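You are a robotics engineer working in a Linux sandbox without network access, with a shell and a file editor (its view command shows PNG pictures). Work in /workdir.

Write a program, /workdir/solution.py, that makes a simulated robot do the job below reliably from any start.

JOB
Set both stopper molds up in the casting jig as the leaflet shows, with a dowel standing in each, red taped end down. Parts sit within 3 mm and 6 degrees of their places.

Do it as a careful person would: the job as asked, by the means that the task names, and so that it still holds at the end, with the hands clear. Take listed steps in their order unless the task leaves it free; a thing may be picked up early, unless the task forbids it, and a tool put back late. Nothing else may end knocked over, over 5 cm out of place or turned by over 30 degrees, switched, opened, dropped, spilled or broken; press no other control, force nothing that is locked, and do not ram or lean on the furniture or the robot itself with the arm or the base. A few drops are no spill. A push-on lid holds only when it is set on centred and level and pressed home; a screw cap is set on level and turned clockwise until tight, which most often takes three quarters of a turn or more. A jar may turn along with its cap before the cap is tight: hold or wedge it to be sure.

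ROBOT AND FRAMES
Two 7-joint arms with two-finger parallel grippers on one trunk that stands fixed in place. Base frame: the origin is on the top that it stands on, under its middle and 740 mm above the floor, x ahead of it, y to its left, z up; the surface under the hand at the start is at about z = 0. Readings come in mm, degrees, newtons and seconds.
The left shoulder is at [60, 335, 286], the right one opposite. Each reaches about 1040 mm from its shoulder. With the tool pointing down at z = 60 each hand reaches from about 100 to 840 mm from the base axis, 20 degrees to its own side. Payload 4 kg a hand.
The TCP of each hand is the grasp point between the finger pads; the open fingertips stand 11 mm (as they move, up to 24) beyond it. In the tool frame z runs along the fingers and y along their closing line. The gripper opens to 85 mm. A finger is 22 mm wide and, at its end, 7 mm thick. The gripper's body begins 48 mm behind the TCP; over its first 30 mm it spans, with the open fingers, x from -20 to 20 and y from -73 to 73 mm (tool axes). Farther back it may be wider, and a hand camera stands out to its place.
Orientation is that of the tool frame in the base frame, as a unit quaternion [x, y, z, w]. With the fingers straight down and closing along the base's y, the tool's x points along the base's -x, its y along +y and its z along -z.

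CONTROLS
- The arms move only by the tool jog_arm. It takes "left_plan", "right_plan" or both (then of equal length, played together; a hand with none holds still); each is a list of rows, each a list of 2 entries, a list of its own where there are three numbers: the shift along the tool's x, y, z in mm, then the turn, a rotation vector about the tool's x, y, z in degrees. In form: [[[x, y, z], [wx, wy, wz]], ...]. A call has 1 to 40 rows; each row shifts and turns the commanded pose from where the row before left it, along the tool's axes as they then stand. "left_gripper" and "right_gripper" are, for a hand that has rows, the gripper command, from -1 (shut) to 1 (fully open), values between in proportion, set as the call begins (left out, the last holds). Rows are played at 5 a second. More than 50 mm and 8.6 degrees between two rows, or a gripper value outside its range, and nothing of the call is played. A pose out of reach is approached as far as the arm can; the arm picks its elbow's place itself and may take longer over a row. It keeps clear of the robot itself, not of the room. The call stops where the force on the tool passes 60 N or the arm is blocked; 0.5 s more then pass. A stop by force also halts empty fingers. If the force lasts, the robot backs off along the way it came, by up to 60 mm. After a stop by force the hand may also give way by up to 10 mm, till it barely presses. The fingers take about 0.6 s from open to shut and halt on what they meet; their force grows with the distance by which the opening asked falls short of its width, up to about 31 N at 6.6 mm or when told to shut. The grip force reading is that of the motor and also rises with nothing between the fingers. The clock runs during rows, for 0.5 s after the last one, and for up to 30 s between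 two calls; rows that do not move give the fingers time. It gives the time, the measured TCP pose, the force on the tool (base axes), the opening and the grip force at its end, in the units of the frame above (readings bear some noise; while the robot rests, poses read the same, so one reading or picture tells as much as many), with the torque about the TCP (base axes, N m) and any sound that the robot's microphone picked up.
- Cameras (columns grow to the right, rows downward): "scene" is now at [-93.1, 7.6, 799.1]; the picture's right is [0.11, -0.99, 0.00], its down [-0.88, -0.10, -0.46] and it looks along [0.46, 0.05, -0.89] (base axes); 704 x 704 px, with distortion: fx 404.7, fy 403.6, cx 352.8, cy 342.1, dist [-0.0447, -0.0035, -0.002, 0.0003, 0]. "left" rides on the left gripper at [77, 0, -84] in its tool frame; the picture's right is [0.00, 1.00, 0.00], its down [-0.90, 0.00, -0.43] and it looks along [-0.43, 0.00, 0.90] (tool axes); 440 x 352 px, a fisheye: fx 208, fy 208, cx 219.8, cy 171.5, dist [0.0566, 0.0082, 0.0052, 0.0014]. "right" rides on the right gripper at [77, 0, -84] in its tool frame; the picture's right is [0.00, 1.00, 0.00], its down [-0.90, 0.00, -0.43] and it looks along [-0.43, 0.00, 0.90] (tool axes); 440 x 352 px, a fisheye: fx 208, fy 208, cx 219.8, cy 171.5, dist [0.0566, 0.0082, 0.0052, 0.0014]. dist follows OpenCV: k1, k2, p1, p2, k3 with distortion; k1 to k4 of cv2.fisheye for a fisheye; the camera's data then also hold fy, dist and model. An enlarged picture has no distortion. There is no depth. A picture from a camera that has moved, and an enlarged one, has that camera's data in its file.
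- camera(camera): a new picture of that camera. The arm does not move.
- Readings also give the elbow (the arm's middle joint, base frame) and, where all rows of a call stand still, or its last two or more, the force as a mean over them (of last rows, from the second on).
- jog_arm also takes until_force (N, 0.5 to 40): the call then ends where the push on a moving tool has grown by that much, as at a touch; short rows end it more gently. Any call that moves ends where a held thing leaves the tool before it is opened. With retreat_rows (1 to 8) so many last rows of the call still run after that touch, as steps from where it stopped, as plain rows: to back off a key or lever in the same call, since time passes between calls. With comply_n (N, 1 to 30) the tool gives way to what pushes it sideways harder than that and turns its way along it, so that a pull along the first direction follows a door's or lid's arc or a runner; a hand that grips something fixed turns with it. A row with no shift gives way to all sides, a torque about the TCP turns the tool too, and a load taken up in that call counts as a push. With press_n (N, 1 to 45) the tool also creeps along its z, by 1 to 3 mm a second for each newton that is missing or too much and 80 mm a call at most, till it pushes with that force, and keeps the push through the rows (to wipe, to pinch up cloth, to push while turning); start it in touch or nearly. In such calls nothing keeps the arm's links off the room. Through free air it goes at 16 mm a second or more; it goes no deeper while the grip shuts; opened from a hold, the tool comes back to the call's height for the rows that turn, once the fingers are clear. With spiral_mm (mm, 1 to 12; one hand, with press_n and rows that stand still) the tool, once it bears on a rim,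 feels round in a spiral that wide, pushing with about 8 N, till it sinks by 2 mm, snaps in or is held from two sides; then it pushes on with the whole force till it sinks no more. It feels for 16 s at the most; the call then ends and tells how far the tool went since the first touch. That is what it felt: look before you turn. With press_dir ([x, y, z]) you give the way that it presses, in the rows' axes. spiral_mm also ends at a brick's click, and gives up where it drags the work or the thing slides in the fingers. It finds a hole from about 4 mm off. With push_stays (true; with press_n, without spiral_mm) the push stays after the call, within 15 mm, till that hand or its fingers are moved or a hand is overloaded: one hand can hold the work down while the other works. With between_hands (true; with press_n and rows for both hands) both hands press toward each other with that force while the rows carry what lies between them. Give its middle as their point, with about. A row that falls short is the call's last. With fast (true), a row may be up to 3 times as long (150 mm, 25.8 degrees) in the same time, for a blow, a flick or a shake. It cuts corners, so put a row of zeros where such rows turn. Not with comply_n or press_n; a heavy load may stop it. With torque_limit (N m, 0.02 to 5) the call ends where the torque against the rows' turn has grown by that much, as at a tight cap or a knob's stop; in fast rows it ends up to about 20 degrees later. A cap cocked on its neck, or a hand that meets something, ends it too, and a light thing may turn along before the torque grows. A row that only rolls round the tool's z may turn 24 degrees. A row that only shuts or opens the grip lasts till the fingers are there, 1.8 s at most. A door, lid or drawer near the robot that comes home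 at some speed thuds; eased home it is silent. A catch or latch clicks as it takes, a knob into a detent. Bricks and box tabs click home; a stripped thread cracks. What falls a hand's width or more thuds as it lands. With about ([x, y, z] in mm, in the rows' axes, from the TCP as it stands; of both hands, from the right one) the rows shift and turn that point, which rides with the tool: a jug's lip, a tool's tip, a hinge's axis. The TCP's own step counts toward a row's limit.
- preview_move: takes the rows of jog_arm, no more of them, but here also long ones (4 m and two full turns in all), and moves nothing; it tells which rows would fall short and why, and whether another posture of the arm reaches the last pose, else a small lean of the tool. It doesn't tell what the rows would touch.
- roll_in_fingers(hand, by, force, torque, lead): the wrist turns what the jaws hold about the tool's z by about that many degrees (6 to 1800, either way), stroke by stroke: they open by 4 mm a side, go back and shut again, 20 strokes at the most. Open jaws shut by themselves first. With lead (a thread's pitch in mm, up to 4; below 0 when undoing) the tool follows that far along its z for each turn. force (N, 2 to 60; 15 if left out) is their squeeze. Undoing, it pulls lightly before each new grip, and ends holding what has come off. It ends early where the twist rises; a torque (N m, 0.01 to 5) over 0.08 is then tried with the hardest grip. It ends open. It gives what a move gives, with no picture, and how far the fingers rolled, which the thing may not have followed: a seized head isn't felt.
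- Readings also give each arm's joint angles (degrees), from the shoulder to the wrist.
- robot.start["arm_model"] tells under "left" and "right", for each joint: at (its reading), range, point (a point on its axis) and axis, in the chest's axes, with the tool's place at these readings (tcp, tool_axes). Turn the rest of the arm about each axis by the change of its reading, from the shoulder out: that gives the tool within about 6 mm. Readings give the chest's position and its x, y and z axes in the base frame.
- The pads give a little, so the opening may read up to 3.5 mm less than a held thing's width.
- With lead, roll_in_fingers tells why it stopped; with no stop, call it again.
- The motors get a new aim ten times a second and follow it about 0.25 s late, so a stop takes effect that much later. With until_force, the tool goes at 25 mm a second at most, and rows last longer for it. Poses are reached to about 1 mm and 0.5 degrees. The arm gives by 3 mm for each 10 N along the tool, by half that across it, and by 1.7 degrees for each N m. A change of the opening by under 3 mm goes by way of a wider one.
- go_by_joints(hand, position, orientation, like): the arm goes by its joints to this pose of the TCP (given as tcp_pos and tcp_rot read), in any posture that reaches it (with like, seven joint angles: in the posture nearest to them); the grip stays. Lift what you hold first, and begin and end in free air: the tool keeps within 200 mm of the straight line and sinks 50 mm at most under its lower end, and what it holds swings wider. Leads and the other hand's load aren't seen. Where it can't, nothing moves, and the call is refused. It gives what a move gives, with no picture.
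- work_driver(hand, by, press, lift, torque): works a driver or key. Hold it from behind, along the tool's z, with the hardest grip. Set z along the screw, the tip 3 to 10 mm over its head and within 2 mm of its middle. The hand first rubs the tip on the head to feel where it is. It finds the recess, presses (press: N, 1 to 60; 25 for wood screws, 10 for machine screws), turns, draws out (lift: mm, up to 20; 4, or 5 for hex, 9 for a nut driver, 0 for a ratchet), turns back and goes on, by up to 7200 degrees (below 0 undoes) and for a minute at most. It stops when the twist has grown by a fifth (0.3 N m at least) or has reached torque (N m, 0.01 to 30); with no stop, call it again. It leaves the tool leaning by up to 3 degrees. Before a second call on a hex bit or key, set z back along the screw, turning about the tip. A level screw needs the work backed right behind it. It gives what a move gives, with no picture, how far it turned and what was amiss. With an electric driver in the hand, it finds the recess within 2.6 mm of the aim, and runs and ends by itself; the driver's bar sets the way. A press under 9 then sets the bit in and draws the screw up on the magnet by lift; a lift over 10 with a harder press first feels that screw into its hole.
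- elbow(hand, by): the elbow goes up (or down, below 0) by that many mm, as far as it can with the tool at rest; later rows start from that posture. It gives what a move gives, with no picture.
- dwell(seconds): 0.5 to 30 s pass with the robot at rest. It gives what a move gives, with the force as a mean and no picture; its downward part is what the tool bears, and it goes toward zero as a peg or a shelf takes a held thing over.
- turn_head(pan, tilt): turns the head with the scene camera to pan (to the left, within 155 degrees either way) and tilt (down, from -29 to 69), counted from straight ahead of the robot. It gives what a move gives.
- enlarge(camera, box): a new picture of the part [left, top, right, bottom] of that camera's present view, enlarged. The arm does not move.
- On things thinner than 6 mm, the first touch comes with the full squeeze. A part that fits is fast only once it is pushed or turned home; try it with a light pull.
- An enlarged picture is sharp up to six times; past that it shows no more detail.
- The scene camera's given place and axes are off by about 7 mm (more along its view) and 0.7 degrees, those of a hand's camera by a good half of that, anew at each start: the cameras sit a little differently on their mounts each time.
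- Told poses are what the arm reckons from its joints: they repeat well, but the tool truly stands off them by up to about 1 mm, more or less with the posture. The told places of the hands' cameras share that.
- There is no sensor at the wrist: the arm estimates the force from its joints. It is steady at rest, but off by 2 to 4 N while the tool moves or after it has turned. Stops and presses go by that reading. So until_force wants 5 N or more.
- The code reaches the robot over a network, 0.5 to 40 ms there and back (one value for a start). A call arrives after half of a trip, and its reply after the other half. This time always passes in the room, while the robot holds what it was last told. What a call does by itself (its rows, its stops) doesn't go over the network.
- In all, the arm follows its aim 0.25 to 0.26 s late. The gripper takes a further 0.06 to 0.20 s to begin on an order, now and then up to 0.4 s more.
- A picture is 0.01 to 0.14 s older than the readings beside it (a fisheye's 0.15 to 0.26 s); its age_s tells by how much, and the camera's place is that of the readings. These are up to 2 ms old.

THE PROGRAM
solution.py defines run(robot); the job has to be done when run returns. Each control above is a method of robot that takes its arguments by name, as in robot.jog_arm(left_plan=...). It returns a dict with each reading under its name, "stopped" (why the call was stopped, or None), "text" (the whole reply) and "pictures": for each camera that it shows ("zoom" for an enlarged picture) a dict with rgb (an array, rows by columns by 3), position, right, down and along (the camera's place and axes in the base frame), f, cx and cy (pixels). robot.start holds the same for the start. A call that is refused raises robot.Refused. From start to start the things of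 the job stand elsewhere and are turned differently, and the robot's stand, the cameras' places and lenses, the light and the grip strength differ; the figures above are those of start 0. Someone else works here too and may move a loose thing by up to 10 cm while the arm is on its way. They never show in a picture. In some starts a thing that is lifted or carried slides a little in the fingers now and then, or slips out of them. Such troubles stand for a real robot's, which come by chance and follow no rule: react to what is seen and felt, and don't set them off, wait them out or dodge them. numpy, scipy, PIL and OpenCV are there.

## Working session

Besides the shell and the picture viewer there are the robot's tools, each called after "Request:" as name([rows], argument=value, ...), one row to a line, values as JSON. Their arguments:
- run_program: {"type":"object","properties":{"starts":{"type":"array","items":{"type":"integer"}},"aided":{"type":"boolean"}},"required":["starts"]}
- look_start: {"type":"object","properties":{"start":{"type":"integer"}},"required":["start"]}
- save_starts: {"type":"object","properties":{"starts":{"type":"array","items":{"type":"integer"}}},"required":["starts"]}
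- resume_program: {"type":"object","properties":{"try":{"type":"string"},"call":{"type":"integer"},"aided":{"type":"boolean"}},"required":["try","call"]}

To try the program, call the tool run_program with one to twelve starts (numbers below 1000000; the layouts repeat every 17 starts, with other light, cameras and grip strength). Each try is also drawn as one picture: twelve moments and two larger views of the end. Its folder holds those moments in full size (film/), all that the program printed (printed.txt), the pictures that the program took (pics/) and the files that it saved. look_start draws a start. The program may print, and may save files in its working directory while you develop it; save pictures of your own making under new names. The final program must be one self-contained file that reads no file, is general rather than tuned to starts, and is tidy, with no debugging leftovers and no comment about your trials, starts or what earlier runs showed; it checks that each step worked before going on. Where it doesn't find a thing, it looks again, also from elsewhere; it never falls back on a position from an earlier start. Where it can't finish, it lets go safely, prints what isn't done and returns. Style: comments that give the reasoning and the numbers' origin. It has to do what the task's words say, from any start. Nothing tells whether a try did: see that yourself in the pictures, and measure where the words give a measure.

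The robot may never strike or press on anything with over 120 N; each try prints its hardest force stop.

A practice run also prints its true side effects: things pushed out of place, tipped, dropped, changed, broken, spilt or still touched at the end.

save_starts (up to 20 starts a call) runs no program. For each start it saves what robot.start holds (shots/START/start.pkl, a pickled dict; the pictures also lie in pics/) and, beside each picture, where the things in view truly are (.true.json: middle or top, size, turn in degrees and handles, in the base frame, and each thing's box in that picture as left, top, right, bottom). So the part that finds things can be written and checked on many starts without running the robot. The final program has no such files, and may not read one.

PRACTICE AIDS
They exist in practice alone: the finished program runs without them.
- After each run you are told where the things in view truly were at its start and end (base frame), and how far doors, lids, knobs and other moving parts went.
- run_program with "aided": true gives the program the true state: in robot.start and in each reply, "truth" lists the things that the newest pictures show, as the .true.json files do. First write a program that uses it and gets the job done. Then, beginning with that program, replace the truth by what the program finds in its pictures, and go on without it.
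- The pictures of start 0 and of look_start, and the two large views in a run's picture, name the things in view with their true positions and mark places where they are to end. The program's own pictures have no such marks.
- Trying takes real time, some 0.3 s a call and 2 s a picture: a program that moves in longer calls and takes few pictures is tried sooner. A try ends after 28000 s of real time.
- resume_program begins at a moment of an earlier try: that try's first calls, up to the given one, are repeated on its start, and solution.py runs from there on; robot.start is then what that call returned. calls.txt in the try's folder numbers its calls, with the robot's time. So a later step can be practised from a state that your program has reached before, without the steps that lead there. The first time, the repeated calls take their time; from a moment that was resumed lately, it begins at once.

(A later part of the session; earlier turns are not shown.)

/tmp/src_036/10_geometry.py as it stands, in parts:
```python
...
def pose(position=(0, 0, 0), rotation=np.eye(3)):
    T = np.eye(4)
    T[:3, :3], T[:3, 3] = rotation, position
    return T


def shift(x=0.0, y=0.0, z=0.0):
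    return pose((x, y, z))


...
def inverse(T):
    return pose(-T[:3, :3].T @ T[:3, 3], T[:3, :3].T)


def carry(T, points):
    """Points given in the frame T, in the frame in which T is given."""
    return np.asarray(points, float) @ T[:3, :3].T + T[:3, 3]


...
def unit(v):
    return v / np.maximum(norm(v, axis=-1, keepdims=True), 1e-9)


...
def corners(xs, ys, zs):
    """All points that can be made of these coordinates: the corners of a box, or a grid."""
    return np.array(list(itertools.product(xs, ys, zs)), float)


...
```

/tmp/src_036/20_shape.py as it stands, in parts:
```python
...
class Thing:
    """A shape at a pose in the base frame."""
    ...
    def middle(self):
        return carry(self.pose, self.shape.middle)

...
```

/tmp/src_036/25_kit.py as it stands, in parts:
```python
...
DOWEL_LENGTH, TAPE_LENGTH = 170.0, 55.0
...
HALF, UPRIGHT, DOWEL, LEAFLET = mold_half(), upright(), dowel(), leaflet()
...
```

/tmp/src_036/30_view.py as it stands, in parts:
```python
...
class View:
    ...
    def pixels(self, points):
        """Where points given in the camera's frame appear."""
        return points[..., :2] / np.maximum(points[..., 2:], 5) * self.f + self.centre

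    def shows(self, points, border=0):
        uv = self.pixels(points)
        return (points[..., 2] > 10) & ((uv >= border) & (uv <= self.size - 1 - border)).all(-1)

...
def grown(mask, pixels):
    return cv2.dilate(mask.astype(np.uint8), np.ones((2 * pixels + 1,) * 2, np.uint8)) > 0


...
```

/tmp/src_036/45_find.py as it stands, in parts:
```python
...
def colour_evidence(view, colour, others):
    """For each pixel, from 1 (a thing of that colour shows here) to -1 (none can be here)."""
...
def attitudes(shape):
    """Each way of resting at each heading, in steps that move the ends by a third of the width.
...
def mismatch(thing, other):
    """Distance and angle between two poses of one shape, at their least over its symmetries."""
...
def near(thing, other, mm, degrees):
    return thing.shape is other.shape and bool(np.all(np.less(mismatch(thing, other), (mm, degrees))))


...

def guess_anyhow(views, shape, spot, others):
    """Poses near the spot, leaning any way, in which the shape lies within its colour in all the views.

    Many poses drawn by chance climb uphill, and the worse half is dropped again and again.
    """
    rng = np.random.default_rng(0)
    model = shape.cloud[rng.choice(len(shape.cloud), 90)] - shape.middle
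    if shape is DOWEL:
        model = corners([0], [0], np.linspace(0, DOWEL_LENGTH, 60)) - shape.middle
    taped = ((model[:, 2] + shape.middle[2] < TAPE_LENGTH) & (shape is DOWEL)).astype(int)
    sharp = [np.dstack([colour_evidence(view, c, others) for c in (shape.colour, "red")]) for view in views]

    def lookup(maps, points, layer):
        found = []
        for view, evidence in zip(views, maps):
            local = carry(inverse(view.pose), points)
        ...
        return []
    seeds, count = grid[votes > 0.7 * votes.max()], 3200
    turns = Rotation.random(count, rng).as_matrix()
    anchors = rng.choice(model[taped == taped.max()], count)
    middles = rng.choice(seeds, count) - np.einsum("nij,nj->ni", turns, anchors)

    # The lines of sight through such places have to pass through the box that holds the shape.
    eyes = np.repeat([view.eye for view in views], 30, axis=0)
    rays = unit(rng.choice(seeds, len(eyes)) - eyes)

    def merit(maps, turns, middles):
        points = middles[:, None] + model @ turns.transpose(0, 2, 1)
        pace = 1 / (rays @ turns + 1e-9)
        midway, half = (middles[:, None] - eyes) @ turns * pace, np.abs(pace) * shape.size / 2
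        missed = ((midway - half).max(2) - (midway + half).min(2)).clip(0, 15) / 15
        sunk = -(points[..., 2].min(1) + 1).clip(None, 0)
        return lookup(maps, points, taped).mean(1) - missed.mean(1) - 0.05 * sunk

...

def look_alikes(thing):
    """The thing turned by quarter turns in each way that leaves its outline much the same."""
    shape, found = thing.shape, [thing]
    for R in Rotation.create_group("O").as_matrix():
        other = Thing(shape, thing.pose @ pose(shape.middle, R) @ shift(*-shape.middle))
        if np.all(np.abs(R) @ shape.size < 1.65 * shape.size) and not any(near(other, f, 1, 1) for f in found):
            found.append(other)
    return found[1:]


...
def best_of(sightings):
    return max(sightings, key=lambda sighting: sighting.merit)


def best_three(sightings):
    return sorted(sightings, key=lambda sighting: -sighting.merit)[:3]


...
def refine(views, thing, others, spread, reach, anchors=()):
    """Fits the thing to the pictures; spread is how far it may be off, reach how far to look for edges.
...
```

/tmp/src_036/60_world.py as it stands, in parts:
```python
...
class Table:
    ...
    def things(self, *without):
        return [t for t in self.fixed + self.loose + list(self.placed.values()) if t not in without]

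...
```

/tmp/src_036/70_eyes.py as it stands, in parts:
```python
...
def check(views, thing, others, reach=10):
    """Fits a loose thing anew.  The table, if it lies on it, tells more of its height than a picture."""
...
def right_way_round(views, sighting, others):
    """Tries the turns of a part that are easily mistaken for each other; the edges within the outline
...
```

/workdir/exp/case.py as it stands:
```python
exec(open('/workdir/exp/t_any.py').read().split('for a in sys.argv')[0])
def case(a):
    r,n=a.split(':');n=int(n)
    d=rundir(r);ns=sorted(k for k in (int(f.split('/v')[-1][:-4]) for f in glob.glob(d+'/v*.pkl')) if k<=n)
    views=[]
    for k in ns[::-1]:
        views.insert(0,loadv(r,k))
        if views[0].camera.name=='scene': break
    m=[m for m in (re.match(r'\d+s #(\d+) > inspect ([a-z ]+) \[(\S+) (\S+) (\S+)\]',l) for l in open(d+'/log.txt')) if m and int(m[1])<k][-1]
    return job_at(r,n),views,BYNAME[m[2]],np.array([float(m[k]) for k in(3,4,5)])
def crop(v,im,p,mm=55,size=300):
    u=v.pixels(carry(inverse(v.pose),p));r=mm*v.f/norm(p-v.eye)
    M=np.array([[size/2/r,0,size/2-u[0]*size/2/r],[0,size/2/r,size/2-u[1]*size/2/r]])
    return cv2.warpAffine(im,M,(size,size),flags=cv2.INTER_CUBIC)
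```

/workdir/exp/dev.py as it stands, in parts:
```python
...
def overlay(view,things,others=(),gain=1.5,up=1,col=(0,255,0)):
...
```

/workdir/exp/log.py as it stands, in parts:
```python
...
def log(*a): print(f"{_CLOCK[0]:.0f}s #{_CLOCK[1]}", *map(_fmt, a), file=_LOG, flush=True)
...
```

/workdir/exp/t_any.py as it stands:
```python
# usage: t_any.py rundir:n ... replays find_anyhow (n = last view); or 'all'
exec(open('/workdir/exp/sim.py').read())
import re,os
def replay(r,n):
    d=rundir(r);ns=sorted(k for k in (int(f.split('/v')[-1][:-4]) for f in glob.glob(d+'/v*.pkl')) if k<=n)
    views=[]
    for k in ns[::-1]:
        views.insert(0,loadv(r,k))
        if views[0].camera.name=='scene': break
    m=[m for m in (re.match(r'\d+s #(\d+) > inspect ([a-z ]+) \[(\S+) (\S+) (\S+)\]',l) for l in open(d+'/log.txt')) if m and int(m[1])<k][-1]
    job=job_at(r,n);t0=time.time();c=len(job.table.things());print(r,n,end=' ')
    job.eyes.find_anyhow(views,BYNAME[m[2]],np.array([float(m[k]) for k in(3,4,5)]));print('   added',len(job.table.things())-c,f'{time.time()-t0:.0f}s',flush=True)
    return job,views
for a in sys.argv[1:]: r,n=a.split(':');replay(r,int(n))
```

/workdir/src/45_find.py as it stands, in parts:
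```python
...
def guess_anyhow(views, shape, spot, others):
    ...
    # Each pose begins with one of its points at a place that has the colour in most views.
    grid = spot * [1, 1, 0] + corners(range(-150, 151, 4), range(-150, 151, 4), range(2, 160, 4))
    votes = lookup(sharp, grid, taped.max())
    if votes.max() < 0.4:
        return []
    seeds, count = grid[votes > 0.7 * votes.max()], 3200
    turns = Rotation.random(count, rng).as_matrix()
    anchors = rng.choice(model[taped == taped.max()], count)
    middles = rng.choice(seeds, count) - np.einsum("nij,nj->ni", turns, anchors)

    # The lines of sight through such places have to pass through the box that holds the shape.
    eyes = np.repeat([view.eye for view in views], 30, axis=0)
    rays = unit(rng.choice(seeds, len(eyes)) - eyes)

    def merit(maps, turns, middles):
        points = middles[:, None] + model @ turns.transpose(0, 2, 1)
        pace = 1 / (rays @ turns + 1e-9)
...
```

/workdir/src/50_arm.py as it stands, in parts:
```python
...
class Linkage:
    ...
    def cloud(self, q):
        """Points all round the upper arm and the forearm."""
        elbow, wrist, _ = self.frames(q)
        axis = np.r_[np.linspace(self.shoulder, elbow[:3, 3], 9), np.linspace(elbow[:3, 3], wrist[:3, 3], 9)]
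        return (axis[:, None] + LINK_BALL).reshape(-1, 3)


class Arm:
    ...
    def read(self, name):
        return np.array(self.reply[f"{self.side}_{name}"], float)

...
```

View /tmp/a.png

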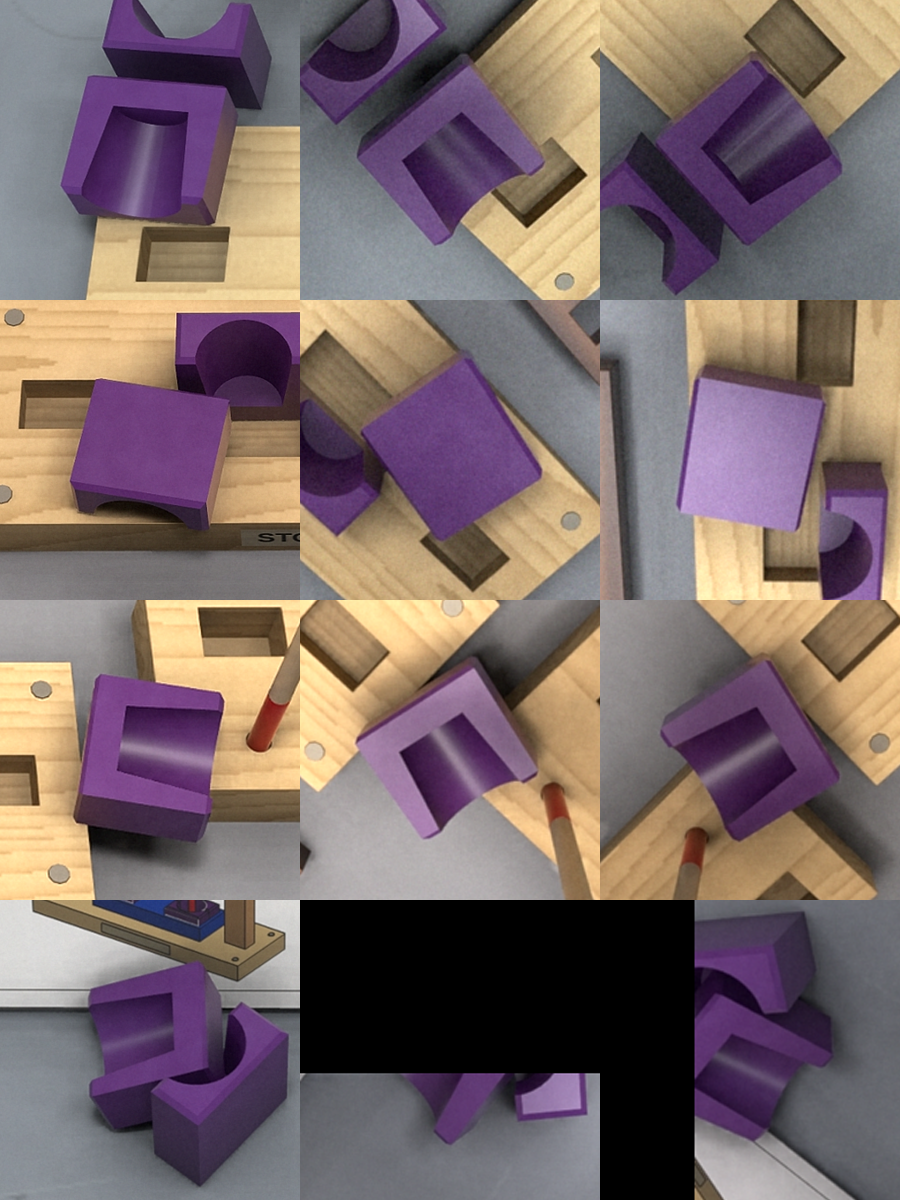

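```bash
cd /workdir && grep -H "anyhow <" runs/0[2-4]*/log.txt | sed -E 's#runs/([^/]*)/log.txt:[0-9]+s \#([0-9]+) +anyhow#\1:\2#' | awk '{q=$(NF-2); sub("q","",q); if (q>=0.66) print}' | cut -c1-150; grep -H "anyhow <" runs/0[2-4]*/log.txt | wc -l
```

```text
021_start5:107 <mold half [246.0 127.8 33.8] yaw 89.8 up [0 0 1]> q0.80 f0.75 e187
021_start5:216 <mold half [244.5 127.3 79.7] yaw 89.7 up [0 -0 1]> q0.78 f0.79 e263
021_start5:277 <mold half [245.1 127.6 79.7] yaw 89.5 up [0 -0 1]> q0.79 f0.79 e270
021_start5:337 <mold half [245.0 127.8 79.7] yaw 90.1 up [-0 0 1]> q0.78 f0.78 e264
021_start5:398 <mold half [245.5 127.7 79.6] yaw 90.0 up [0 -0 1]> q0.80 f0.78 e269
021_start5:459 <mold half [244.5 127.6 79.8] yaw 89.9 up [0 -0 1]> q0.77 f0.78 e269
021_start5:523 <mold half [245.1 128.2 79.9] yaw 89.8 up [0 0 1]> q0.76 f0.76 e267
021_start5:593 <mold half [246.1 127.4 33.8] yaw 89.8 up [-0 0 1]> q0.81 f0.72 e186
021_start5:641 <mold half [246.2 127.5 33.7] yaw 89.8 up [-0 0 1]> q0.78 f0.72 e181
021_start8:378 <mold half [295.5 -67.9 34.0] yaw 90.0 up [0 0.01 1]> q0.75 f1.00 e86
021_start8:508 <mold half [295.5 -67.9 34.0] yaw 90.0 up [-0 0.01 1]> q0.74 f1.00 e82
021_start8:563 <mold half [295.5 -68.1 33.9] yaw 90.0 up [-0 0.01 1]> q0.70 f1.00 e85
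021_start9:556 <mold half [297.5 74.6 26.1] yaw 92.9 up [-0.14 -0.18 0.97]> q0.67 f1.00 e65
022_start10:70 <mold half [74.9 81.6 23.4] yaw 2.7 up [0 0 1]> q0.84 f0.99 e306
022_start8:98 <mold half [292.3 -63.6 41.4] yaw -102.9 up [-0.95 0 -0.32]> q0.86 f0.99 e211
022_start8:380 <upright [349.1 -268.4 25.9] yaw -0.8 up [0.88 0.48 -0.01]> q0.68 f0.99 e78
022_start8:399 <upright [424.9 441.7 9.61] yaw -44.4 up [0 1 0]> q0.88 f1.00 e285
023_start12:234 <mold half [274.3 -17.32 34.5] yaw -90.1 up [-0 -0.01 1]> q0.94 f0.93 e206
023_start12:245 <mold half [273.1 78.4 33.8] yaw -89.2 up [-0 -0.01 1]> q0.88 f0.89 e190
023_start13:248 <mold half [322.7 -68.6 34.1] yaw -90.1 up [0.01 -0 1]> q0.94 f0.87 e256
023_start13:259 <mold half [324.0 27.3 33.7] yaw -90.6 up [-0 -0.01 1]> q0.91 f0.86 e234
024_start10:67 <mold half [74.8 81.7 23.4] yaw 2.8 up [0 0 1]> q0.83 f0.99 e308
025_start1:395 <dowel [303.6 -403.7 33.3] yaw 97.5 up [1 0 0.03]> q0.92 f0.99 e222
025_start1:467 <dowel [311.0 -395.4 32.7] yaw 105.1 up [1 -0 0.03]> q0.84 f0.99 e196
025_start1:505 <dowel [310.6 -394.6 33.0] yaw 105.1 up [1 -0 0.04]> q0.84 f0.99 e200
025_start1:543 <dowel [310.4 -393.5 33.0] yaw 105.0 up [1 -0 0.04]> q0.84 f0.99 e198
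025_start1:581 <dowel [310.2 -392.5 32.8] yaw 105.1 up [1 0 0.04]> q0.84 f0.99 e201
025_start1:619 <dowel [309.4 -390.8 32.7] yaw 105.0 up [1 -0 0.04]> q0.83 f0.99 e194
025_start1:657 <dowel [309.2 -390.2 32.7] yaw 105.0 up [1 0 0.03]> q0.84 f0.99 e202
025_start1:695 <dowel [309.0 -389.6 32.7] yaw 105.0 up [1 0 0.03]> q0.85 f0.99 e204
025_start1:733 <dowel [308.3 -387.9 32.3] yaw 105.1 up [1 -0 0.03]> q0.84 f0.99 e202
025_start1:771 <dowel [307.8 -386.7 32.4] yaw 105.0 up [1 0 0.03]> q0.85 f0.99 e206
025_start1:809 <dowel [307.4 -386.2 32.4] yaw 105.0 up [1 -0 0.03]> q0.86 f0.99 e208
025_start1:847 <dowel [307.4 -385.7 31.9] yaw 105.0 up [1 -0 0.04]> q0.86 f0.99 e208
025_start1:885 <dowel [306.5 -383.6 32.3] yaw 105.0 up [1 -0 0.03]> q0.85 f0.99 e208
025_start1:923 <dowel [297.6 -373.7 32.0] yaw 104.8 up [1 -0 0.03]> q0.91 f0.99 e225
025_start1:961 <dowel [269.1 -366.1 20.9] yaw 107.3 up [0.98 -0 0.21]> q0.91 f0.99 e221
025_start10:67 <mold half [74.9 81.8 23.4] yaw 2.7 up [0 0 1]> q0.82 f0.99 e309
026_start14:297 <mold half [273.5 128.1 33.9] yaw -90.0 up [0 -0.02 1]> q0.79 f0.83 e172
026_start14:324 <mold half [274.1 128.1 34.2] yaw -89.9 up [-0 0.01 1]> q0.81 f0.85 e175
026_start14:358 <mold half [274.2 128.2 34.0] yaw -89.9 up [-0 0.01 1]> q0.84 f0.84 e178
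026_start14:385 <mold half [273.8 128.0 34.4] yaw -89.8 up [-0 0.01 1]> q0.84 f0.88 e193
026_start14:412 <mold half [274.2 128.2 34.2] yaw -89.9 up [-0 0.01 1]> q0.81 f0.83 e182
026_start14:440 <mold half [273.8 128.0 34.8] yaw -89.8 up [0 0.01 1]> q0.81 f0.90 e194
026_start14:470 <mold half [274.1 128.2 34.2] yaw -89.9 up [-0 0.01 1]> q0.78 f0.84 e171
026_start14:498 <mold half [273.2 127.9 33.9] yaw -89.9 up [0 -0.02 1]> q0.82 f0.90 e192
026_start14:540 <mold half [273.6 128.2 33.9] yaw -89.9 up [-0 -0.02 1]> q0.83 f0.84 e182
026_start14:571 <mold half [273.6 128.1 33.8] yaw -89.9 up [-0 -0.02 1]> q0.76 f0.84 e166
026_start14:612 <mold half [273.9 128.2 34.0] yaw -90.0 up [-0 0 1]> q0.80 f0.84 e173
026_start16:329 <mold half [324.4 -67.6 33.6] yaw -90.3 up [0.01 -0.01 1]> q0.85 f0.84 e180
026_start16:681 <dowel [366.4 -128.8 109.4] yaw 153.6 up [0 0 1]> q0.97 f0.99 e139
026_start2:91 <mold half [349.1 57.7 47.4] yaw 89.7 up [-0 0 1]> q0.72 f0.81 e241
026_start2:230 <mold half [323.1 27.7 34.5] yaw -89.9 up [0.01 -0.01 1]> q0.89 f0.86 e214
026_start2:305 <mold half [323.1 27.7 34.5] yaw -89.9 up [0.01 -0.01 1]> q0.88 f0.89 e210
026_start2:493 <bridge bar [290.0 -9.53 54.9] yaw -129.5 up [-0.29 -0.32 -0.9]> q0.96 f1.00 e539
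026_start2:536 <mold half [334.8 29.5 40.5] yaw 89.6 up [0 -0.99 -0.12]> q0.95 f0.98 e189
026_start3:195 <mold half [306.8 86.1 48.1] yaw -161.7 up [1 0.01 -0]> q0.83 f0.96 e158
028_start14:246 <collar [353.6 110.1 23.0] yaw -89.9 up [0 0.56 -0.83]> q0.97 f1.00 e676
028_start2:501 <bridge bar [334.6 -15.87 65.8] yaw 64.7 up [0 0 -1]> q0.94 f1.00 e514
028_start3:329 <bridge bar [226.8 -1.08 36.0] yaw 169.1 up [-0.19 0.85 0.48]> q0.92 f0.98 e285
028_start3:352 <bridge bar [226.7 -1.11 36.0] yaw 169.1 up [-0.2 0.85 0.49]> q0.91 f0.98 e268
028_start3:388 <bridge bar [366.0 -755.0 17.06] yaw 90.1 up [0.02 0.45 0.9]> q0.70 f1.00 e103
028_start6:126 <mold half [314.3 36.2 49.4] yaw -178.7 up [-1 0.03 0.07]> q0.86 f0.94 e223
028_start6:295 <collar [423.1 149.1 20.8] yaw -4.1 up [0 -0.48 0.88]> q0.98 f1.00 e679
028_start6:368 <upright [416.6 -113.6 25.9] yaw 106.4 up [0.08 -0.97 0.25]> q0.95 f1.00 e323
028_start6:580 <dowel [214.8 -311.7 3.94] yaw -49.9 up [1 0 0]> q0.89 f0.99 e184
028_start7:92 <mold half [405.6 82.4 23.1] yaw 87.0 up [-0 0.76 -0.66]> q0.90 f0.99 e282
028_start7:528 <bridge bar [264.6 -76.4 50.4] yaw -157.1 up [-0.28 -0.1 -0.95]> q0.98 f1.00 e540
028_start7:641 <dowel [360.8 -347.5 31.8] yaw 88.1 up [1 -0 0.02]> q0.89 f0.99 e219
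029_start52:331 <upright [224.9 -23.0 50.8] yaw -177.7 up [0.96 -0.06 0.25]> q0.95 f1.00 e351
029_start52:387 <upright [224.8 -23.0 50.8] yaw -177.7 up [0.97 -0.06 0.25]> q0.98 f1.00 e365
029_start52:457 <bridge bar [279.2 -0.62 71.5] yaw -114.5 up [-0 1 0]> q0.95 f1.00 e460
029_start55:253 <collar [394.2 81.6 31.6] yaw -7.9 up [-0.27 0.03 -0.96]> q0.99 f0.95 e717
029_start55:293 <collar [347.8 -20.2 49.0] yaw -89.6 up [-0 -0.66 0.75]> q0.99 f1.00 e598
029_start55:434 <upright [349.6 -95.4 72.0] yaw 90.0 up [-0.81 -0 0.59]> q0.96 f1.00 e378
029_start56:271 <collar [361.5 233.3 19.76] yaw 47.8 up [0 0.4 -0.92]> q1.00 f1.00 e774
029_start56:307 <collar [333.3 183.9 31.9] yaw 2.8 up [-0.04 0 1]> q0.93 f0.98 e683
029_start61:367 <collar [421.0 98.7 21.0] yaw -58.7 up [-0 -0.48 0.88]> q1.00 f1.00 e743
029_start61:441 <upright [198.1 64.2 23.7] yaw -66.2 up [0.06 0.96 -0.26]> q0.95 f0.99 e349
029_start61:638 <dowel [349.9 -271.0 99.0] yaw 90.2 up [0.44 -0 0.9]> q0.98 f0.99 e187
029_start61:649 <dowel [336.6 -506.3 3.94] yaw 44.6 up [1 0 0]> q0.72 f0.71 e136
029_start61:660 <dowel [349.9 -271.1 99.1] yaw 89.9 up [0.44 -0 0.9]> q0.98 f0.99 e206
029_start61:693 <dowel [350.1 -271.2 99.5] yaw 90.1 up [0.44 -0 0.9]> q0.97 f0.99 e216
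029_start61:714 <dowel [350.0 -270.6 98.7] yaw 90.2 up [0.44 0 0.9]> q0.99 f0.99 e178
029_start61:725 <dowel [336.9 -508.6 3.94] yaw 44.7 up [1 0 0]> q0.70 f0.71 e126
029_start61:789 <dowel [136.4 -294.4 3.94] yaw 44.7 up [1 0 0]> q0.99 f0.99 e206
029_start61:809 <dowel [136.3 -294.0 3.94] yaw 44.6 up [1 0 0]> q0.89 f0.99 e178
029_start63:231 <mold half [416.0 21.6 11.02] yaw 166.1 up [0 1 -0]> q0.97 f1.00 e329
029_start63:394 <collar [368.1 59.5 25.3] yaw -130.8 up [0.15 -0.17 0.97]> q0.95 f1.00 e658
029_start63:703 <dowel [227.8 -269.7 15.87] yaw -142.7 up [0.99 -0 -0.17]> q1.00 f0.99 e233
029_start66:469 <dowel [296.1 -283.1 3.94] yaw -46.1 up [1 0 0]> q0.92 f0.97 e119
030_start11:120 <mold half [449.7 103.4 23.5] yaw 179.9 up [0 -0 -1]> q0.97 f0.99 e256
030_start11:350 <collar [186.4 337.7 10] yaw 96.3 up [0 -0 1]> q0.99 f1.00 e719
030_start8:638 <collar [309.2 300.3 9.96] yaw 171.1 up [-0 0 -1]> q0.94 f1.00 e719
030_start8:1509 <upright [353.3 -286.7 20.7] yaw 0.6 up [0.07 -1 0.03]> q0.79 f0.99 e159
034_start8:15 <upright [520.0 81.9 13.77] yaw 71.5 up [-0.09 1 0.03]> q0.94 f1.00 e241
035_start10:67 <mold half [74.9 81.8 23.5] yaw 2.8 up [-0 0 1]> q0.85 f0.99 e277
035_start10:212 <collar [558.3 377.1 9.97] yaw 135.5 up [-0 -0 1]> q0.92 f1.00 e647
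035_start14:119 <collar [214.6 380.7 20.5] yaw -139.2 up [-0 0.45 0.89]> q1.00 f1.00 e719
035_start14:157 <collar [220.8 393.7 19.75] yaw -129.0 up [0 -0.4 -0.92]> q1.00 f1.00 e765
039_start10:67 <mold half [74.6 81.7 23.5] yaw 2.9 up [-0 -0 1]> q0.83 f0.99 e270
040_start112:67 <mold half [75.2 82.4 23.6] yaw 2.6 up [-0 -0 1]> q0.83 f0.99 e263
040_start112:127 <mold half [337.4 -192.3 36.6] yaw -12.6 up [0.02 1 0.05]> q0.88 f0.98 e293
040_start112:772 <dowel [470.0 29.8 3.94] yaw -107.3 up [1 0 0]> q0.80 f0.98 e139
040_start56:206 <mold half [315.2 204.8 23.4] yaw -94.8 up [0 0 1]> q0.81 f1.00 e260
040_start61:91 <mold half [364.6 53.7 47.8] yaw 88.6 up [-0 0 1]> q0.80 f0.85 e267
040_start61:126 <mold half [323.2 33.7 39.1] yaw -76.5 up [0.03 -0.86 -0.51]> q0.72 f0.97 e91
040_start61:352 <mold half [311.5 49.6 34.1] yaw -98.9 up [-0.13 -0.74 -0.66]> q0.66 f0.98 e66
040_start61:495 <mold half [308.9 63.8 36.9] yaw -100.4 up [-0.14 -0.79 -0.59]> q0.69 f0.95 e102
040_start61:783 <mold half [306.8 84.2 39.2] yaw 82.1 up [0.01 -0.81 -0.59]> q0.73 f0.97 e83
040_start61:950 <mold half [306.6 89.7 36.6] yaw 86.2 up [-0 -1 0]> q0.90 f0.99 e269
040_start66:90 <mold half [265.6 -92.9 24.6] yaw 84.3 up [0 -0.73 -0.69]> q0.91 f0.99 e260
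040_start66:400 <mold half [410.4 89.8 11.23] yaw 0.4 up [0 -1 -0]> q0.93 f0.99 e245
040_start66:580 <collar [492.5 120.4 10.03] yaw 91.1 up [0 0 1]> q0.93 f1.00 e690
040_start66:779 <dowel [253.9 -451.6 3.94] yaw 5.1 up [1 0 0]> q0.75 f0.99 e123
134
```

```bash
cd /workdir && cat > exp/t_guess.py <<'EOF'
# usage: t_guess.py variant.py|- part(0/1) [filter]: how well guess_anyhow alone leads to a fit
exec(open('/workdir/exp/case.py').read())
CASES='''040_start56:89 040_start56:100 040_start56:138 040_start56:282 040_start56:324 040_start56:490 026_start2:482 029_start63:161
040_start61:126 040_start61:352 040_start61:495 040_start61:652 040_start61:783 040_start61:950 026_start2:536 026_start3:195 028_start6:126 028_start7:92 040_start112:127 040_start66:90 022_start8:98 029_start63:231 040_start66:400 040_start61:91
026_start2:493 028_start14:246 028_start2:501 028_start3:329 028_start6:295 028_start6:368 028_start7:528 028_start7:641 029_start52:331 029_start52:457 029_start55:253 029_start55:293 029_start55:434 029_start56:271 029_start56:307 029_start61:441 029_start61:638 029_start63:394 029_start63:703 025_start1:395 025_start1:961 022_start8:380 030_start8:1509 034_start8:15 028_start6:580 040_start112:772'''.split()
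if sys.argv[1]!='-': exec(open(sys.argv[1]).read())
sel=CASES[:24] if 'half' in sys.argv else CASES[24:] if 'rest' in sys.argv else CASES
for a in sel[int(sys.argv[2])::2]:
    job,views,sh,spot=case(a);others=job.table.things();t0=time.time()
    g=guess_anyhow(views,sh,spot,others);t1=time.time()
    S=[check(views,refine(views,t,others,(3,3,3,9,9,9),8).thing,others,5) for t in g]
    if not S: print(a,sh.name,'none');continue
    b=best_of(S);k=[s is b for s in S].index(True)
    f=best_of(right_way_round(views,s,others) for s in best_three(S)) if 'rw' in sys.argv else b
    print(f"{a:16s} {sh.name[:7]:7s} #{k} q{b.quality:.2f} n{sum(s.merit>.6*b.merit for s in S)} off {mismatch(b.thing,g[k])[0]:.0f}/{mismatch(b.thing,g[k])[1]:.0f} -> q{f.quality:.2f} e{f.evidence:.0f} {f.thing.middle.round(0)} {f.thing.pose[2,:3].round(2)} {t1-t0:.0f}s",flush=True)
EOF
cat > /tmp/v1.py <<'EOF'
import inspect
src=open('/workdir/src/45_find.py').read()
src=src[src.index('def guess_anyhow'):src.index('def look_alikes')]
src=src.replace('''    rays = unit(rng.choice(seeds, len(eyes)) - eyes)
''','''    def outermost(view):
        u, v = view.pixels(carry(inverse(view.pose), seeds)).round().clip(0, view.size - 1).astype(int).T
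        mask = np.zeros(view.size[::-1])
        mask[v, u] = 1
        weights = 1e-6 + grown(~grown(mask, 5), 7)[v, u]
        return rng.choice(seeds, 30, p=weights / weights.sum())
    rays = unit(np.vstack([outermost(view) for view in views]) - eyes)
''')
if 'edges' in sys.argv:
    src=src.replace('''    model = shape.cloud[rng.choice(len(shape.cloud), 90)] - shape.middle
''','''    lengths = norm(np.diff(shape.edges, axis=1)[:, 0], axis=1)
    ends = rng.choice(shape.edges, 90, p=lengths / lengths.sum())
    model = ends[:, 0] + rng.random((90, 1)) * (ends[:, 1] - ends[:, 0]) - shape.middle
''')
exec(src)
EOF
cat > /tmp/both.sh <<'EOF'
#!/bin/bash
v=$1; shift
cd /workdir; OMP_NUM_THREADS=1 python exp/t_guess.py $v 0 "$@" > /tmp/o1.txt 2>&1 & OMP_NUM_THREADS=1 python exp/t_guess.py $v 1 "$@" > /tmp/o2.txt 2>&1; wait; paste -d'\n' /tmp/o1.txt /tmp/o2.txt | grep . | cut -c1-150
EOF
chmod +x /tmp/both.sh; /tmp/both.sh /tmp/v1.py half rw; echo; /tmp/both.sh /tmp/v1.py half rw edges
```

```text
040_start56:89   mold ha #4 q0.63 n3 off 6/10 -> q0.63 e93 [270. 213.  38.] [ 0.55  0.83 -0.1 ] 7s
040_start56:100  mold ha #3 q0.58 n1 off 2/6 -> q0.62 e87 [271. 210.  31.] [-0.78  0.62 -0.04] 7s
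040_start56:138  mold ha #1 q0.89 n2 off 2/16 -> q0.89 e297 [270. 211.  35.] [-0.  1. -0.] 7s
040_start56:282  mold ha #1 q0.89 n2 off 2/17 -> q0.89 e313 [270. 211.  36.] [ 0.    1.   -0.01] 7s
040_start56:324  mold ha #0 q0.89 n2 off 3/21 -> q0.89 e316 [270. 211.  36.] [ 0.    1.   -0.01] 7s
040_start56:490  mold ha #1 q0.90 n2 off 2/17 -> q0.90 e316 [270. 211.  36.] [-0.    1.   -0.01] 7s
026_start2:482   mold ha #6 q0.54 n1 off 7/17 -> q0.48 e19 [332.  16.  35.] [-0.02  0.12  0.99] 6s
029_start63:161  mold ha #0 q0.96 n2 off 5/22 -> q0.96 e282 [431.  31.  20.] [ 0.08  0.94 -0.33] 6s
040_start61:126  mold ha #2 q0.81 n1 off 2/27 -> q0.81 e221 [321.  32.  36.] [-0. -1. -0.] 7s
040_start61:352  mold ha #2 q0.68 n1 off 1/16 -> q0.68 e87 [312.  49.  38.] [-0.13 -0.81 -0.57] 7s
040_start61:495  mold ha #0 q0.71 n2 off 1/14 -> q0.82 e232 [307.  63.  37.] [-0.01 -1.    0.01] 7s
040_start61:652  mold ha #0 q0.87 n2 off 4/19 -> q0.87 e226 [310.  80.  35.] [ 0.01 -1.   -0.01] 7s
040_start61:783  mold ha #0 q0.85 n2 off 4/19 -> q0.85 e242 [308.  82.  36.] [ 0. -1.  0.] 7s
040_start61:950  mold ha #0 q0.90 n3 off 1/19 -> q0.90 e269 [307.  90.  36.] [-0. -1.  0.] 7s
026_start2:536   mold ha #3 q0.94 n4 off 4/15 -> q0.94 e234 [335.  30.  41.] [ 0.   -1.    0.08] 7s
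026_start3:195   mold ha #4 q0.84 n4 off 5/4 -> q0.88 e170 [307.  86.  49.] [ 1.    0.01 -0.  ] 7s
028_start6:126   mold ha #7 q0.72 n4 off 3/14 -> q0.77 e185 [315.  37.  49.] [-1.   -0.02  0.07] 7s
028_start7:92    mold ha #0 q0.89 n2 off 3/3 -> q0.89 e281 [406.  82.  23.] [-0.    0.76 -0.66] 7s
040_start112:127 mold ha #1 q0.88 n2 off 3/15 -> q0.88 e292 [ 337. -192.   37.] [0.02 1.   0.06] 7s
040_start66:90   mold ha #1 q0.91 n3 off 2/17 -> q0.92 e261 [266. -93.  25.] [ 0.   -0.73 -0.69] 7s
022_start8:98    mold ha #3 q0.90 n5 off 2/5 -> q0.93 e275 [292. -64.  42.] [-0.94 -0.   -0.34] 7s
029_start63:231  mold ha #0 q0.97 n5 off 6/16 -> q0.97 e328 [416.  22.  11.] [ 0.01  1.   -0.01] 7s
040_start66:400  mold ha #3 q0.93 n9 off 2/19 -> q0.93 e243 [410.  90.  11.] [ 0. -1. -0.] 7s
040_start61:91   mold ha #5 q0.65 n3 off 4/21 -> q0.79 e267 [365.  54.  47.] [-0.  0.  1.] 7s

040_start56:89   mold ha #7 q0.64 n3 off 2/16 -> q0.58 e83 [272. 215.  30.] [ 0.23  0.65 -0.73] 7s
040_start56:100  mold ha #3 q0.67 n4 off 2/19 -> q0.60 e87 [271. 210.  31.] [ 0.77  0.64 -0.03] 8s
040_start56:138  mold ha #7 q0.68 n1 off 10/12 -> q0.68 e140 [270. 211.  47.] [-0.03 -0.94 -0.35] 7s
040_start56:282  mold ha #6 q0.74 n2 off 3/11 -> q0.89 e311 [270. 211.  36.] [-0.  1. -0.] 7s
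040_start56:324  mold ha #8 q0.75 n3 off 1/11 -> q0.89 e317 [270. 211.  36.] [ 0.    1.   -0.01] 7s
040_start56:490  mold ha #1 q0.78 n1 off 6/17 -> q0.90 e314 [270. 211.  36.] [-0.  1. -0.] 7s
026_start2:482   mold ha #3 q0.54 n5 off 9/3 -> q0.44 e63 [347.  29.  35.] [ 0.05 -0.03  1.  ] 7s
029_start63:161  mold ha #1 q0.96 n2 off 1/8 -> q0.96 e282 [431.  31.  20.] [ 0.08  0.94 -0.33] 7s
040_start61:126  mold ha #2 q0.64 n4 off 3/11 -> q0.72 e93 [323.  34.  39.] [ 0.03 -0.86 -0.51] 7s
040_start61:352  mold ha #2 q0.63 n2 off 2/5 -> q0.68 e87 [312.  49.  38.] [-0.13 -0.81 -0.57] 7s
040_start61:495  mold ha #1 q0.64 n2 off 8/25 -> q0.69 e96 [309.  65.  31.] [-0.15 -0.85 -0.51] 7s
040_start61:652  mold ha #2 q0.69 n1 off 2/9 -> q0.72 e88 [312.  79.  42.] [-0.06 -0.8  -0.59] 7s
040_start61:783  mold ha #4 q0.73 n1 off 2/6 -> q0.74 e78 [307.  84.  38.] [ 0.01 -0.85 -0.53] 7s
040_start61:950  mold ha #6 q0.65 n4 off 1/11 -> q0.83 e108 [311.  91.  37.] [-0.05 -0.87 -0.49] 7s
026_start2:536   mold ha #3 q0.73 n5 off 4/1 -> q0.81 e179 [335.  29.  47.] [-0.02  0.93  0.37] 7s
026_start3:195   mold ha #6 q0.87 n6 off 4/14 -> q0.87 e172 [307.  86.  49.] [ 1.  0. -0.] 7s
028_start6:126   mold ha #6 q0.86 n2 off 6/16 -> q0.86 e222 [314.  36.  49.] [-1.    0.03  0.07] 7s
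028_start7:92    mold ha #1 q0.90 n1 off 1/8 -> q0.91 e278 [406.  83.  23.] [-0.    0.76 -0.66] 7s
040_start112:127 mold ha #4 q0.69 n3 off 2/11 -> q0.68 e110 [ 339. -192.   37.] [-0.14  0.76  0.63] 7s
040_start66:90   mold ha #1 q0.92 n3 off 2/6 -> q0.92 e260 [266. -93.  24.] [ 0.   -0.73 -0.69] 7s
022_start8:98    mold ha #2 q0.93 n4 off 1/7 -> q0.93 e276 [292. -64.  42.] [-0.94 -0.   -0.34] 7s
029_start63:231  mold ha #1 q0.81 n1 off 2/2 -> q0.97 e330 [416.  22.  11.] [ 0.  1. -0.] 7s
040_start66:400  mold ha #1 q0.93 n3 off 2/4 -> q0.93 e244 [410.  90.  11.] [ 0. -1. -0.] 7s
040_start61:91   mold ha #4 q0.80 n1 off 6/14 -> q0.80 e268 [365.  54.  48.] [-0.  0.  1.] 7s
```

```bash
cd /workdir && cat > /tmp/v2.py <<'EOF'
import os
P=dict(cap=15,blur=0.5,top=7,rays=30,it=30,rim=7,w=1)
for a in sys.argv:
    if '=' in a: k,v=a.split('=');P[k]=eval(v)
DBG={}
def guess_anyhow(views, shape, spot, others):
    rng = np.random.default_rng(P.get('seed',0))
    model = shape.cloud[rng.choice(len(shape.cloud), 90)] - shape.middle
    if shape is DOWEL:
        model = corners([0], [0], np.linspace(0, DOWEL_LENGTH, 60)) - shape.middle
    taped = ((model[:, 2] + shape.middle[2] < TAPE_LENGTH) & (shape is DOWEL)).astype(int)
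    sharp = [np.dstack([colour_evidence(view, c, others) for c in (shape.colour, "red")]) for view in views]

    def lookup(maps, points, layer):
        found = []
        for view, evidence in zip(views, maps):
            local = carry(inverse(view.pose), points)
            u, v = np.moveaxis(view.pixels(local).round().clip(0, view.size - 1).astype(int), -1, 0)
            found.append(np.where(view.shows(local), evidence[v, u, layer], -0.1))
        return np.mean(found, axis=0)

    grid = spot * [1, 1, 0] + corners(range(-150, 151, 4), range(-150, 151, 4), range(2, 160, 4))
    votes = lookup(sharp, grid, taped.max())
    if votes.max() < 0.4:
        return []
    seeds, count = grid[votes > 0.7 * votes.max()], 3200
    turns = Rotation.random(count, rng).as_matrix()
    anchors = rng.choice(model[taped == taped.max()], count)
    middles = rng.choice(seeds, count) - np.einsum("nij,nj->ni", turns, anchors)

    eyes = np.repeat([view.eye for view in views], P['rays'], axis=0)
    def outermost(view):
        u, v = view.pixels(carry(inverse(view.pose), seeds)).round().clip(0, view.size - 1).astype(int).T
        mask = np.zeros(view.size[::-1])
        mask[v, u] = 1
        weights = 1e-6 + grown(~grown(mask, 5), P['rim'])[v, u]
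        return rng.choice(seeds, P['rays'], p=weights / weights.sum())
    pts=np.vstack([outermost(view) for view in views])
    rays = unit(pts - eyes)

    def merit(maps, turns, middles,parts=False):
        points = middles[:, None] + model @ turns.transpose(0, 2, 1)
        pace = 1 / (rays @ turns + 1e-9)
        midway, half = (middles[:, None] - eyes) @ turns * pace, np.abs(pace) * shape.size / 2
        missed = ((midway - half).max(2) - (midway + half).min(2)).clip(0, P['cap']) / P['cap']*P['w']
        sunk = -(points[..., 2].min(1) + 1).clip(None, 0)
        if parts: return np.r_[lookup(maps, points, taped).mean(1) , missed.mean(1)]
        return lookup(maps, points, taped).mean(1) - missed.mean(1) - 0.05 * sunk
    DBG.update(pts=pts,sharp=sharp)
    for stride in np.geomspace(P['top'], 1, 6):
        maps = [cv2.GaussianBlur(evidence, (0, 0), P['blur'] * stride * view.f / norm(spot - view.eye))
                for view, evidence in zip(views, sharp)]
        merits = merit(maps, turns, middles)
        for _ in range(P['it']):
            steps = rng.normal(size=(2, len(turns), 3)) * stride * rng.random((2, len(turns), 1))
            tried = (turns @ Rotation.from_rotvec(steps[0] * 2 / (shape.size.sum() - shape.size)).as_matrix(),
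                     middles + steps[1])
            gain = merit(maps, *tried) - merits
            turns[gain > 0], middles[gain > 0] = tried[0][gain > 0], tried[1][gain > 0]
            merits += gain.clip(0)
        better = np.argsort(-merits)[:len(merits) // 2]
        turns, middles = turns[better], middles[better]
        if 'true' in DBG:
            t=DBG['true'];m=merit(maps,t.pose[None,:3,:3],t.middle[None],True);b=merit(maps,turns[:1],middles[:1],True)
            print(f'  stride {stride:.1f} true {m[0]-m[1]:.3f} ({m[0]:.3f} {m[1]:.3f}) best {merits.max():.3f} ({b[0]:.3f} {b[1]:.3f}) cut {np.median(merits):.3f}')
    distinct = []
    for R, middle in zip(turns, middles):
        thing = Thing(shape, pose(middle, R) @ shift(*-shape.middle))
        if not any(near(thing, other, 5, 12) for other in distinct):
            distinct.append(thing)
    return distinct[:10]
EOF
cat > /tmp/t2.py <<'EOF'
exec(open('/workdir/exp/case.py').read())
exec(open('/tmp/v2.py').read())
rows=[]
for a,p in (('040_start56:89',(270,211,35)),('040_start61:352',(311,49,36))):
    job,views,sh,spot=case(a);others=job.table.things()
    c=[Thing(sh,shift(*(np.array(p)-carry(T,sh.middle)))@T) for T in attitudes(sh) if abs(T[2,1])>.9][::2]
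    b=best_of(refine(views,t,others,(3,3,3,9,9,9),8) for t in c);b=check(views,b.thing,others,4);log(a,b)
    DBG['true']=b.thing
    g=guess_anyhow(views,sh,spot,others)
    ims=[]
    for k,v in enumerate(views):
        im=overlay(v,[g[0]]);e=DBG['sharp'][k][...,0]
        im=(im*.6+(e[...,None]+1)*50).astype(np.uint8)
        for u in v.pixels(carry(inverse(v.pose),DBG['pts'][30*k:30*k+30])): cv2.circle(im,tuple(u.round().astype(int)),2,(0,0,255),-1)
        ims.append(crop(v,im,np.array(p,float),size=400))
    rows.append(np.hstack(ims))
cv2.imwrite('/tmp/a.png',np.vstack(rows))
EOF
python /tmp/t2.py
```

```text
040_start56:89 <mold half [269.7 210.8 35.5] yaw -95.5 up [-0 1 -0]> q0.85 f0.94 e300
  stride 7.0 true 0.775 (0.777 0.002) best 0.824 (0.871 0.047) cut 0.445
  stride 4.7 true 0.805 (0.808 0.002) best 0.864 (0.887 0.023) cut 0.699
  stride 3.2 true 0.819 (0.821 0.002) best 0.887 (0.907 0.020) cut 0.800
  stride 2.2 true 0.823 (0.825 0.002) best 0.898 (0.914 0.016) cut 0.849
  stride 1.5 true 0.823 (0.826 0.002) best 0.906 (0.920 0.014) cut 0.880
  stride 1.0 true 0.822 (0.825 0.002) best 0.910 (0.932 0.022) cut 0.897
040_start61:352 <mold half [310.2 48.8 35.9] yaw 81.0 up [0 -1 0.01]> q0.75 f0.91 e216
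  stride 7.0 true 0.734 (0.734 0.000) best 0.808 (0.822 0.014) cut 0.453
  stride 4.7 true 0.751 (0.751 0.000) best 0.866 (0.885 0.020) cut 0.710
  stride 3.2 true 0.757 (0.757 0.000) best 0.890 (0.908 0.018) cut 0.796
  stride 2.2 true 0.758 (0.758 0.000) best 0.902 (0.916 0.014) cut 0.846
  stride 1.5 true 0.758 (0.758 0.000) best 0.910 (0.926 0.016) cut 0.885
  stride 1.0 true 0.759 (0.759 0.000) best 0.917 (0.933 0.016) cut 0.903
```

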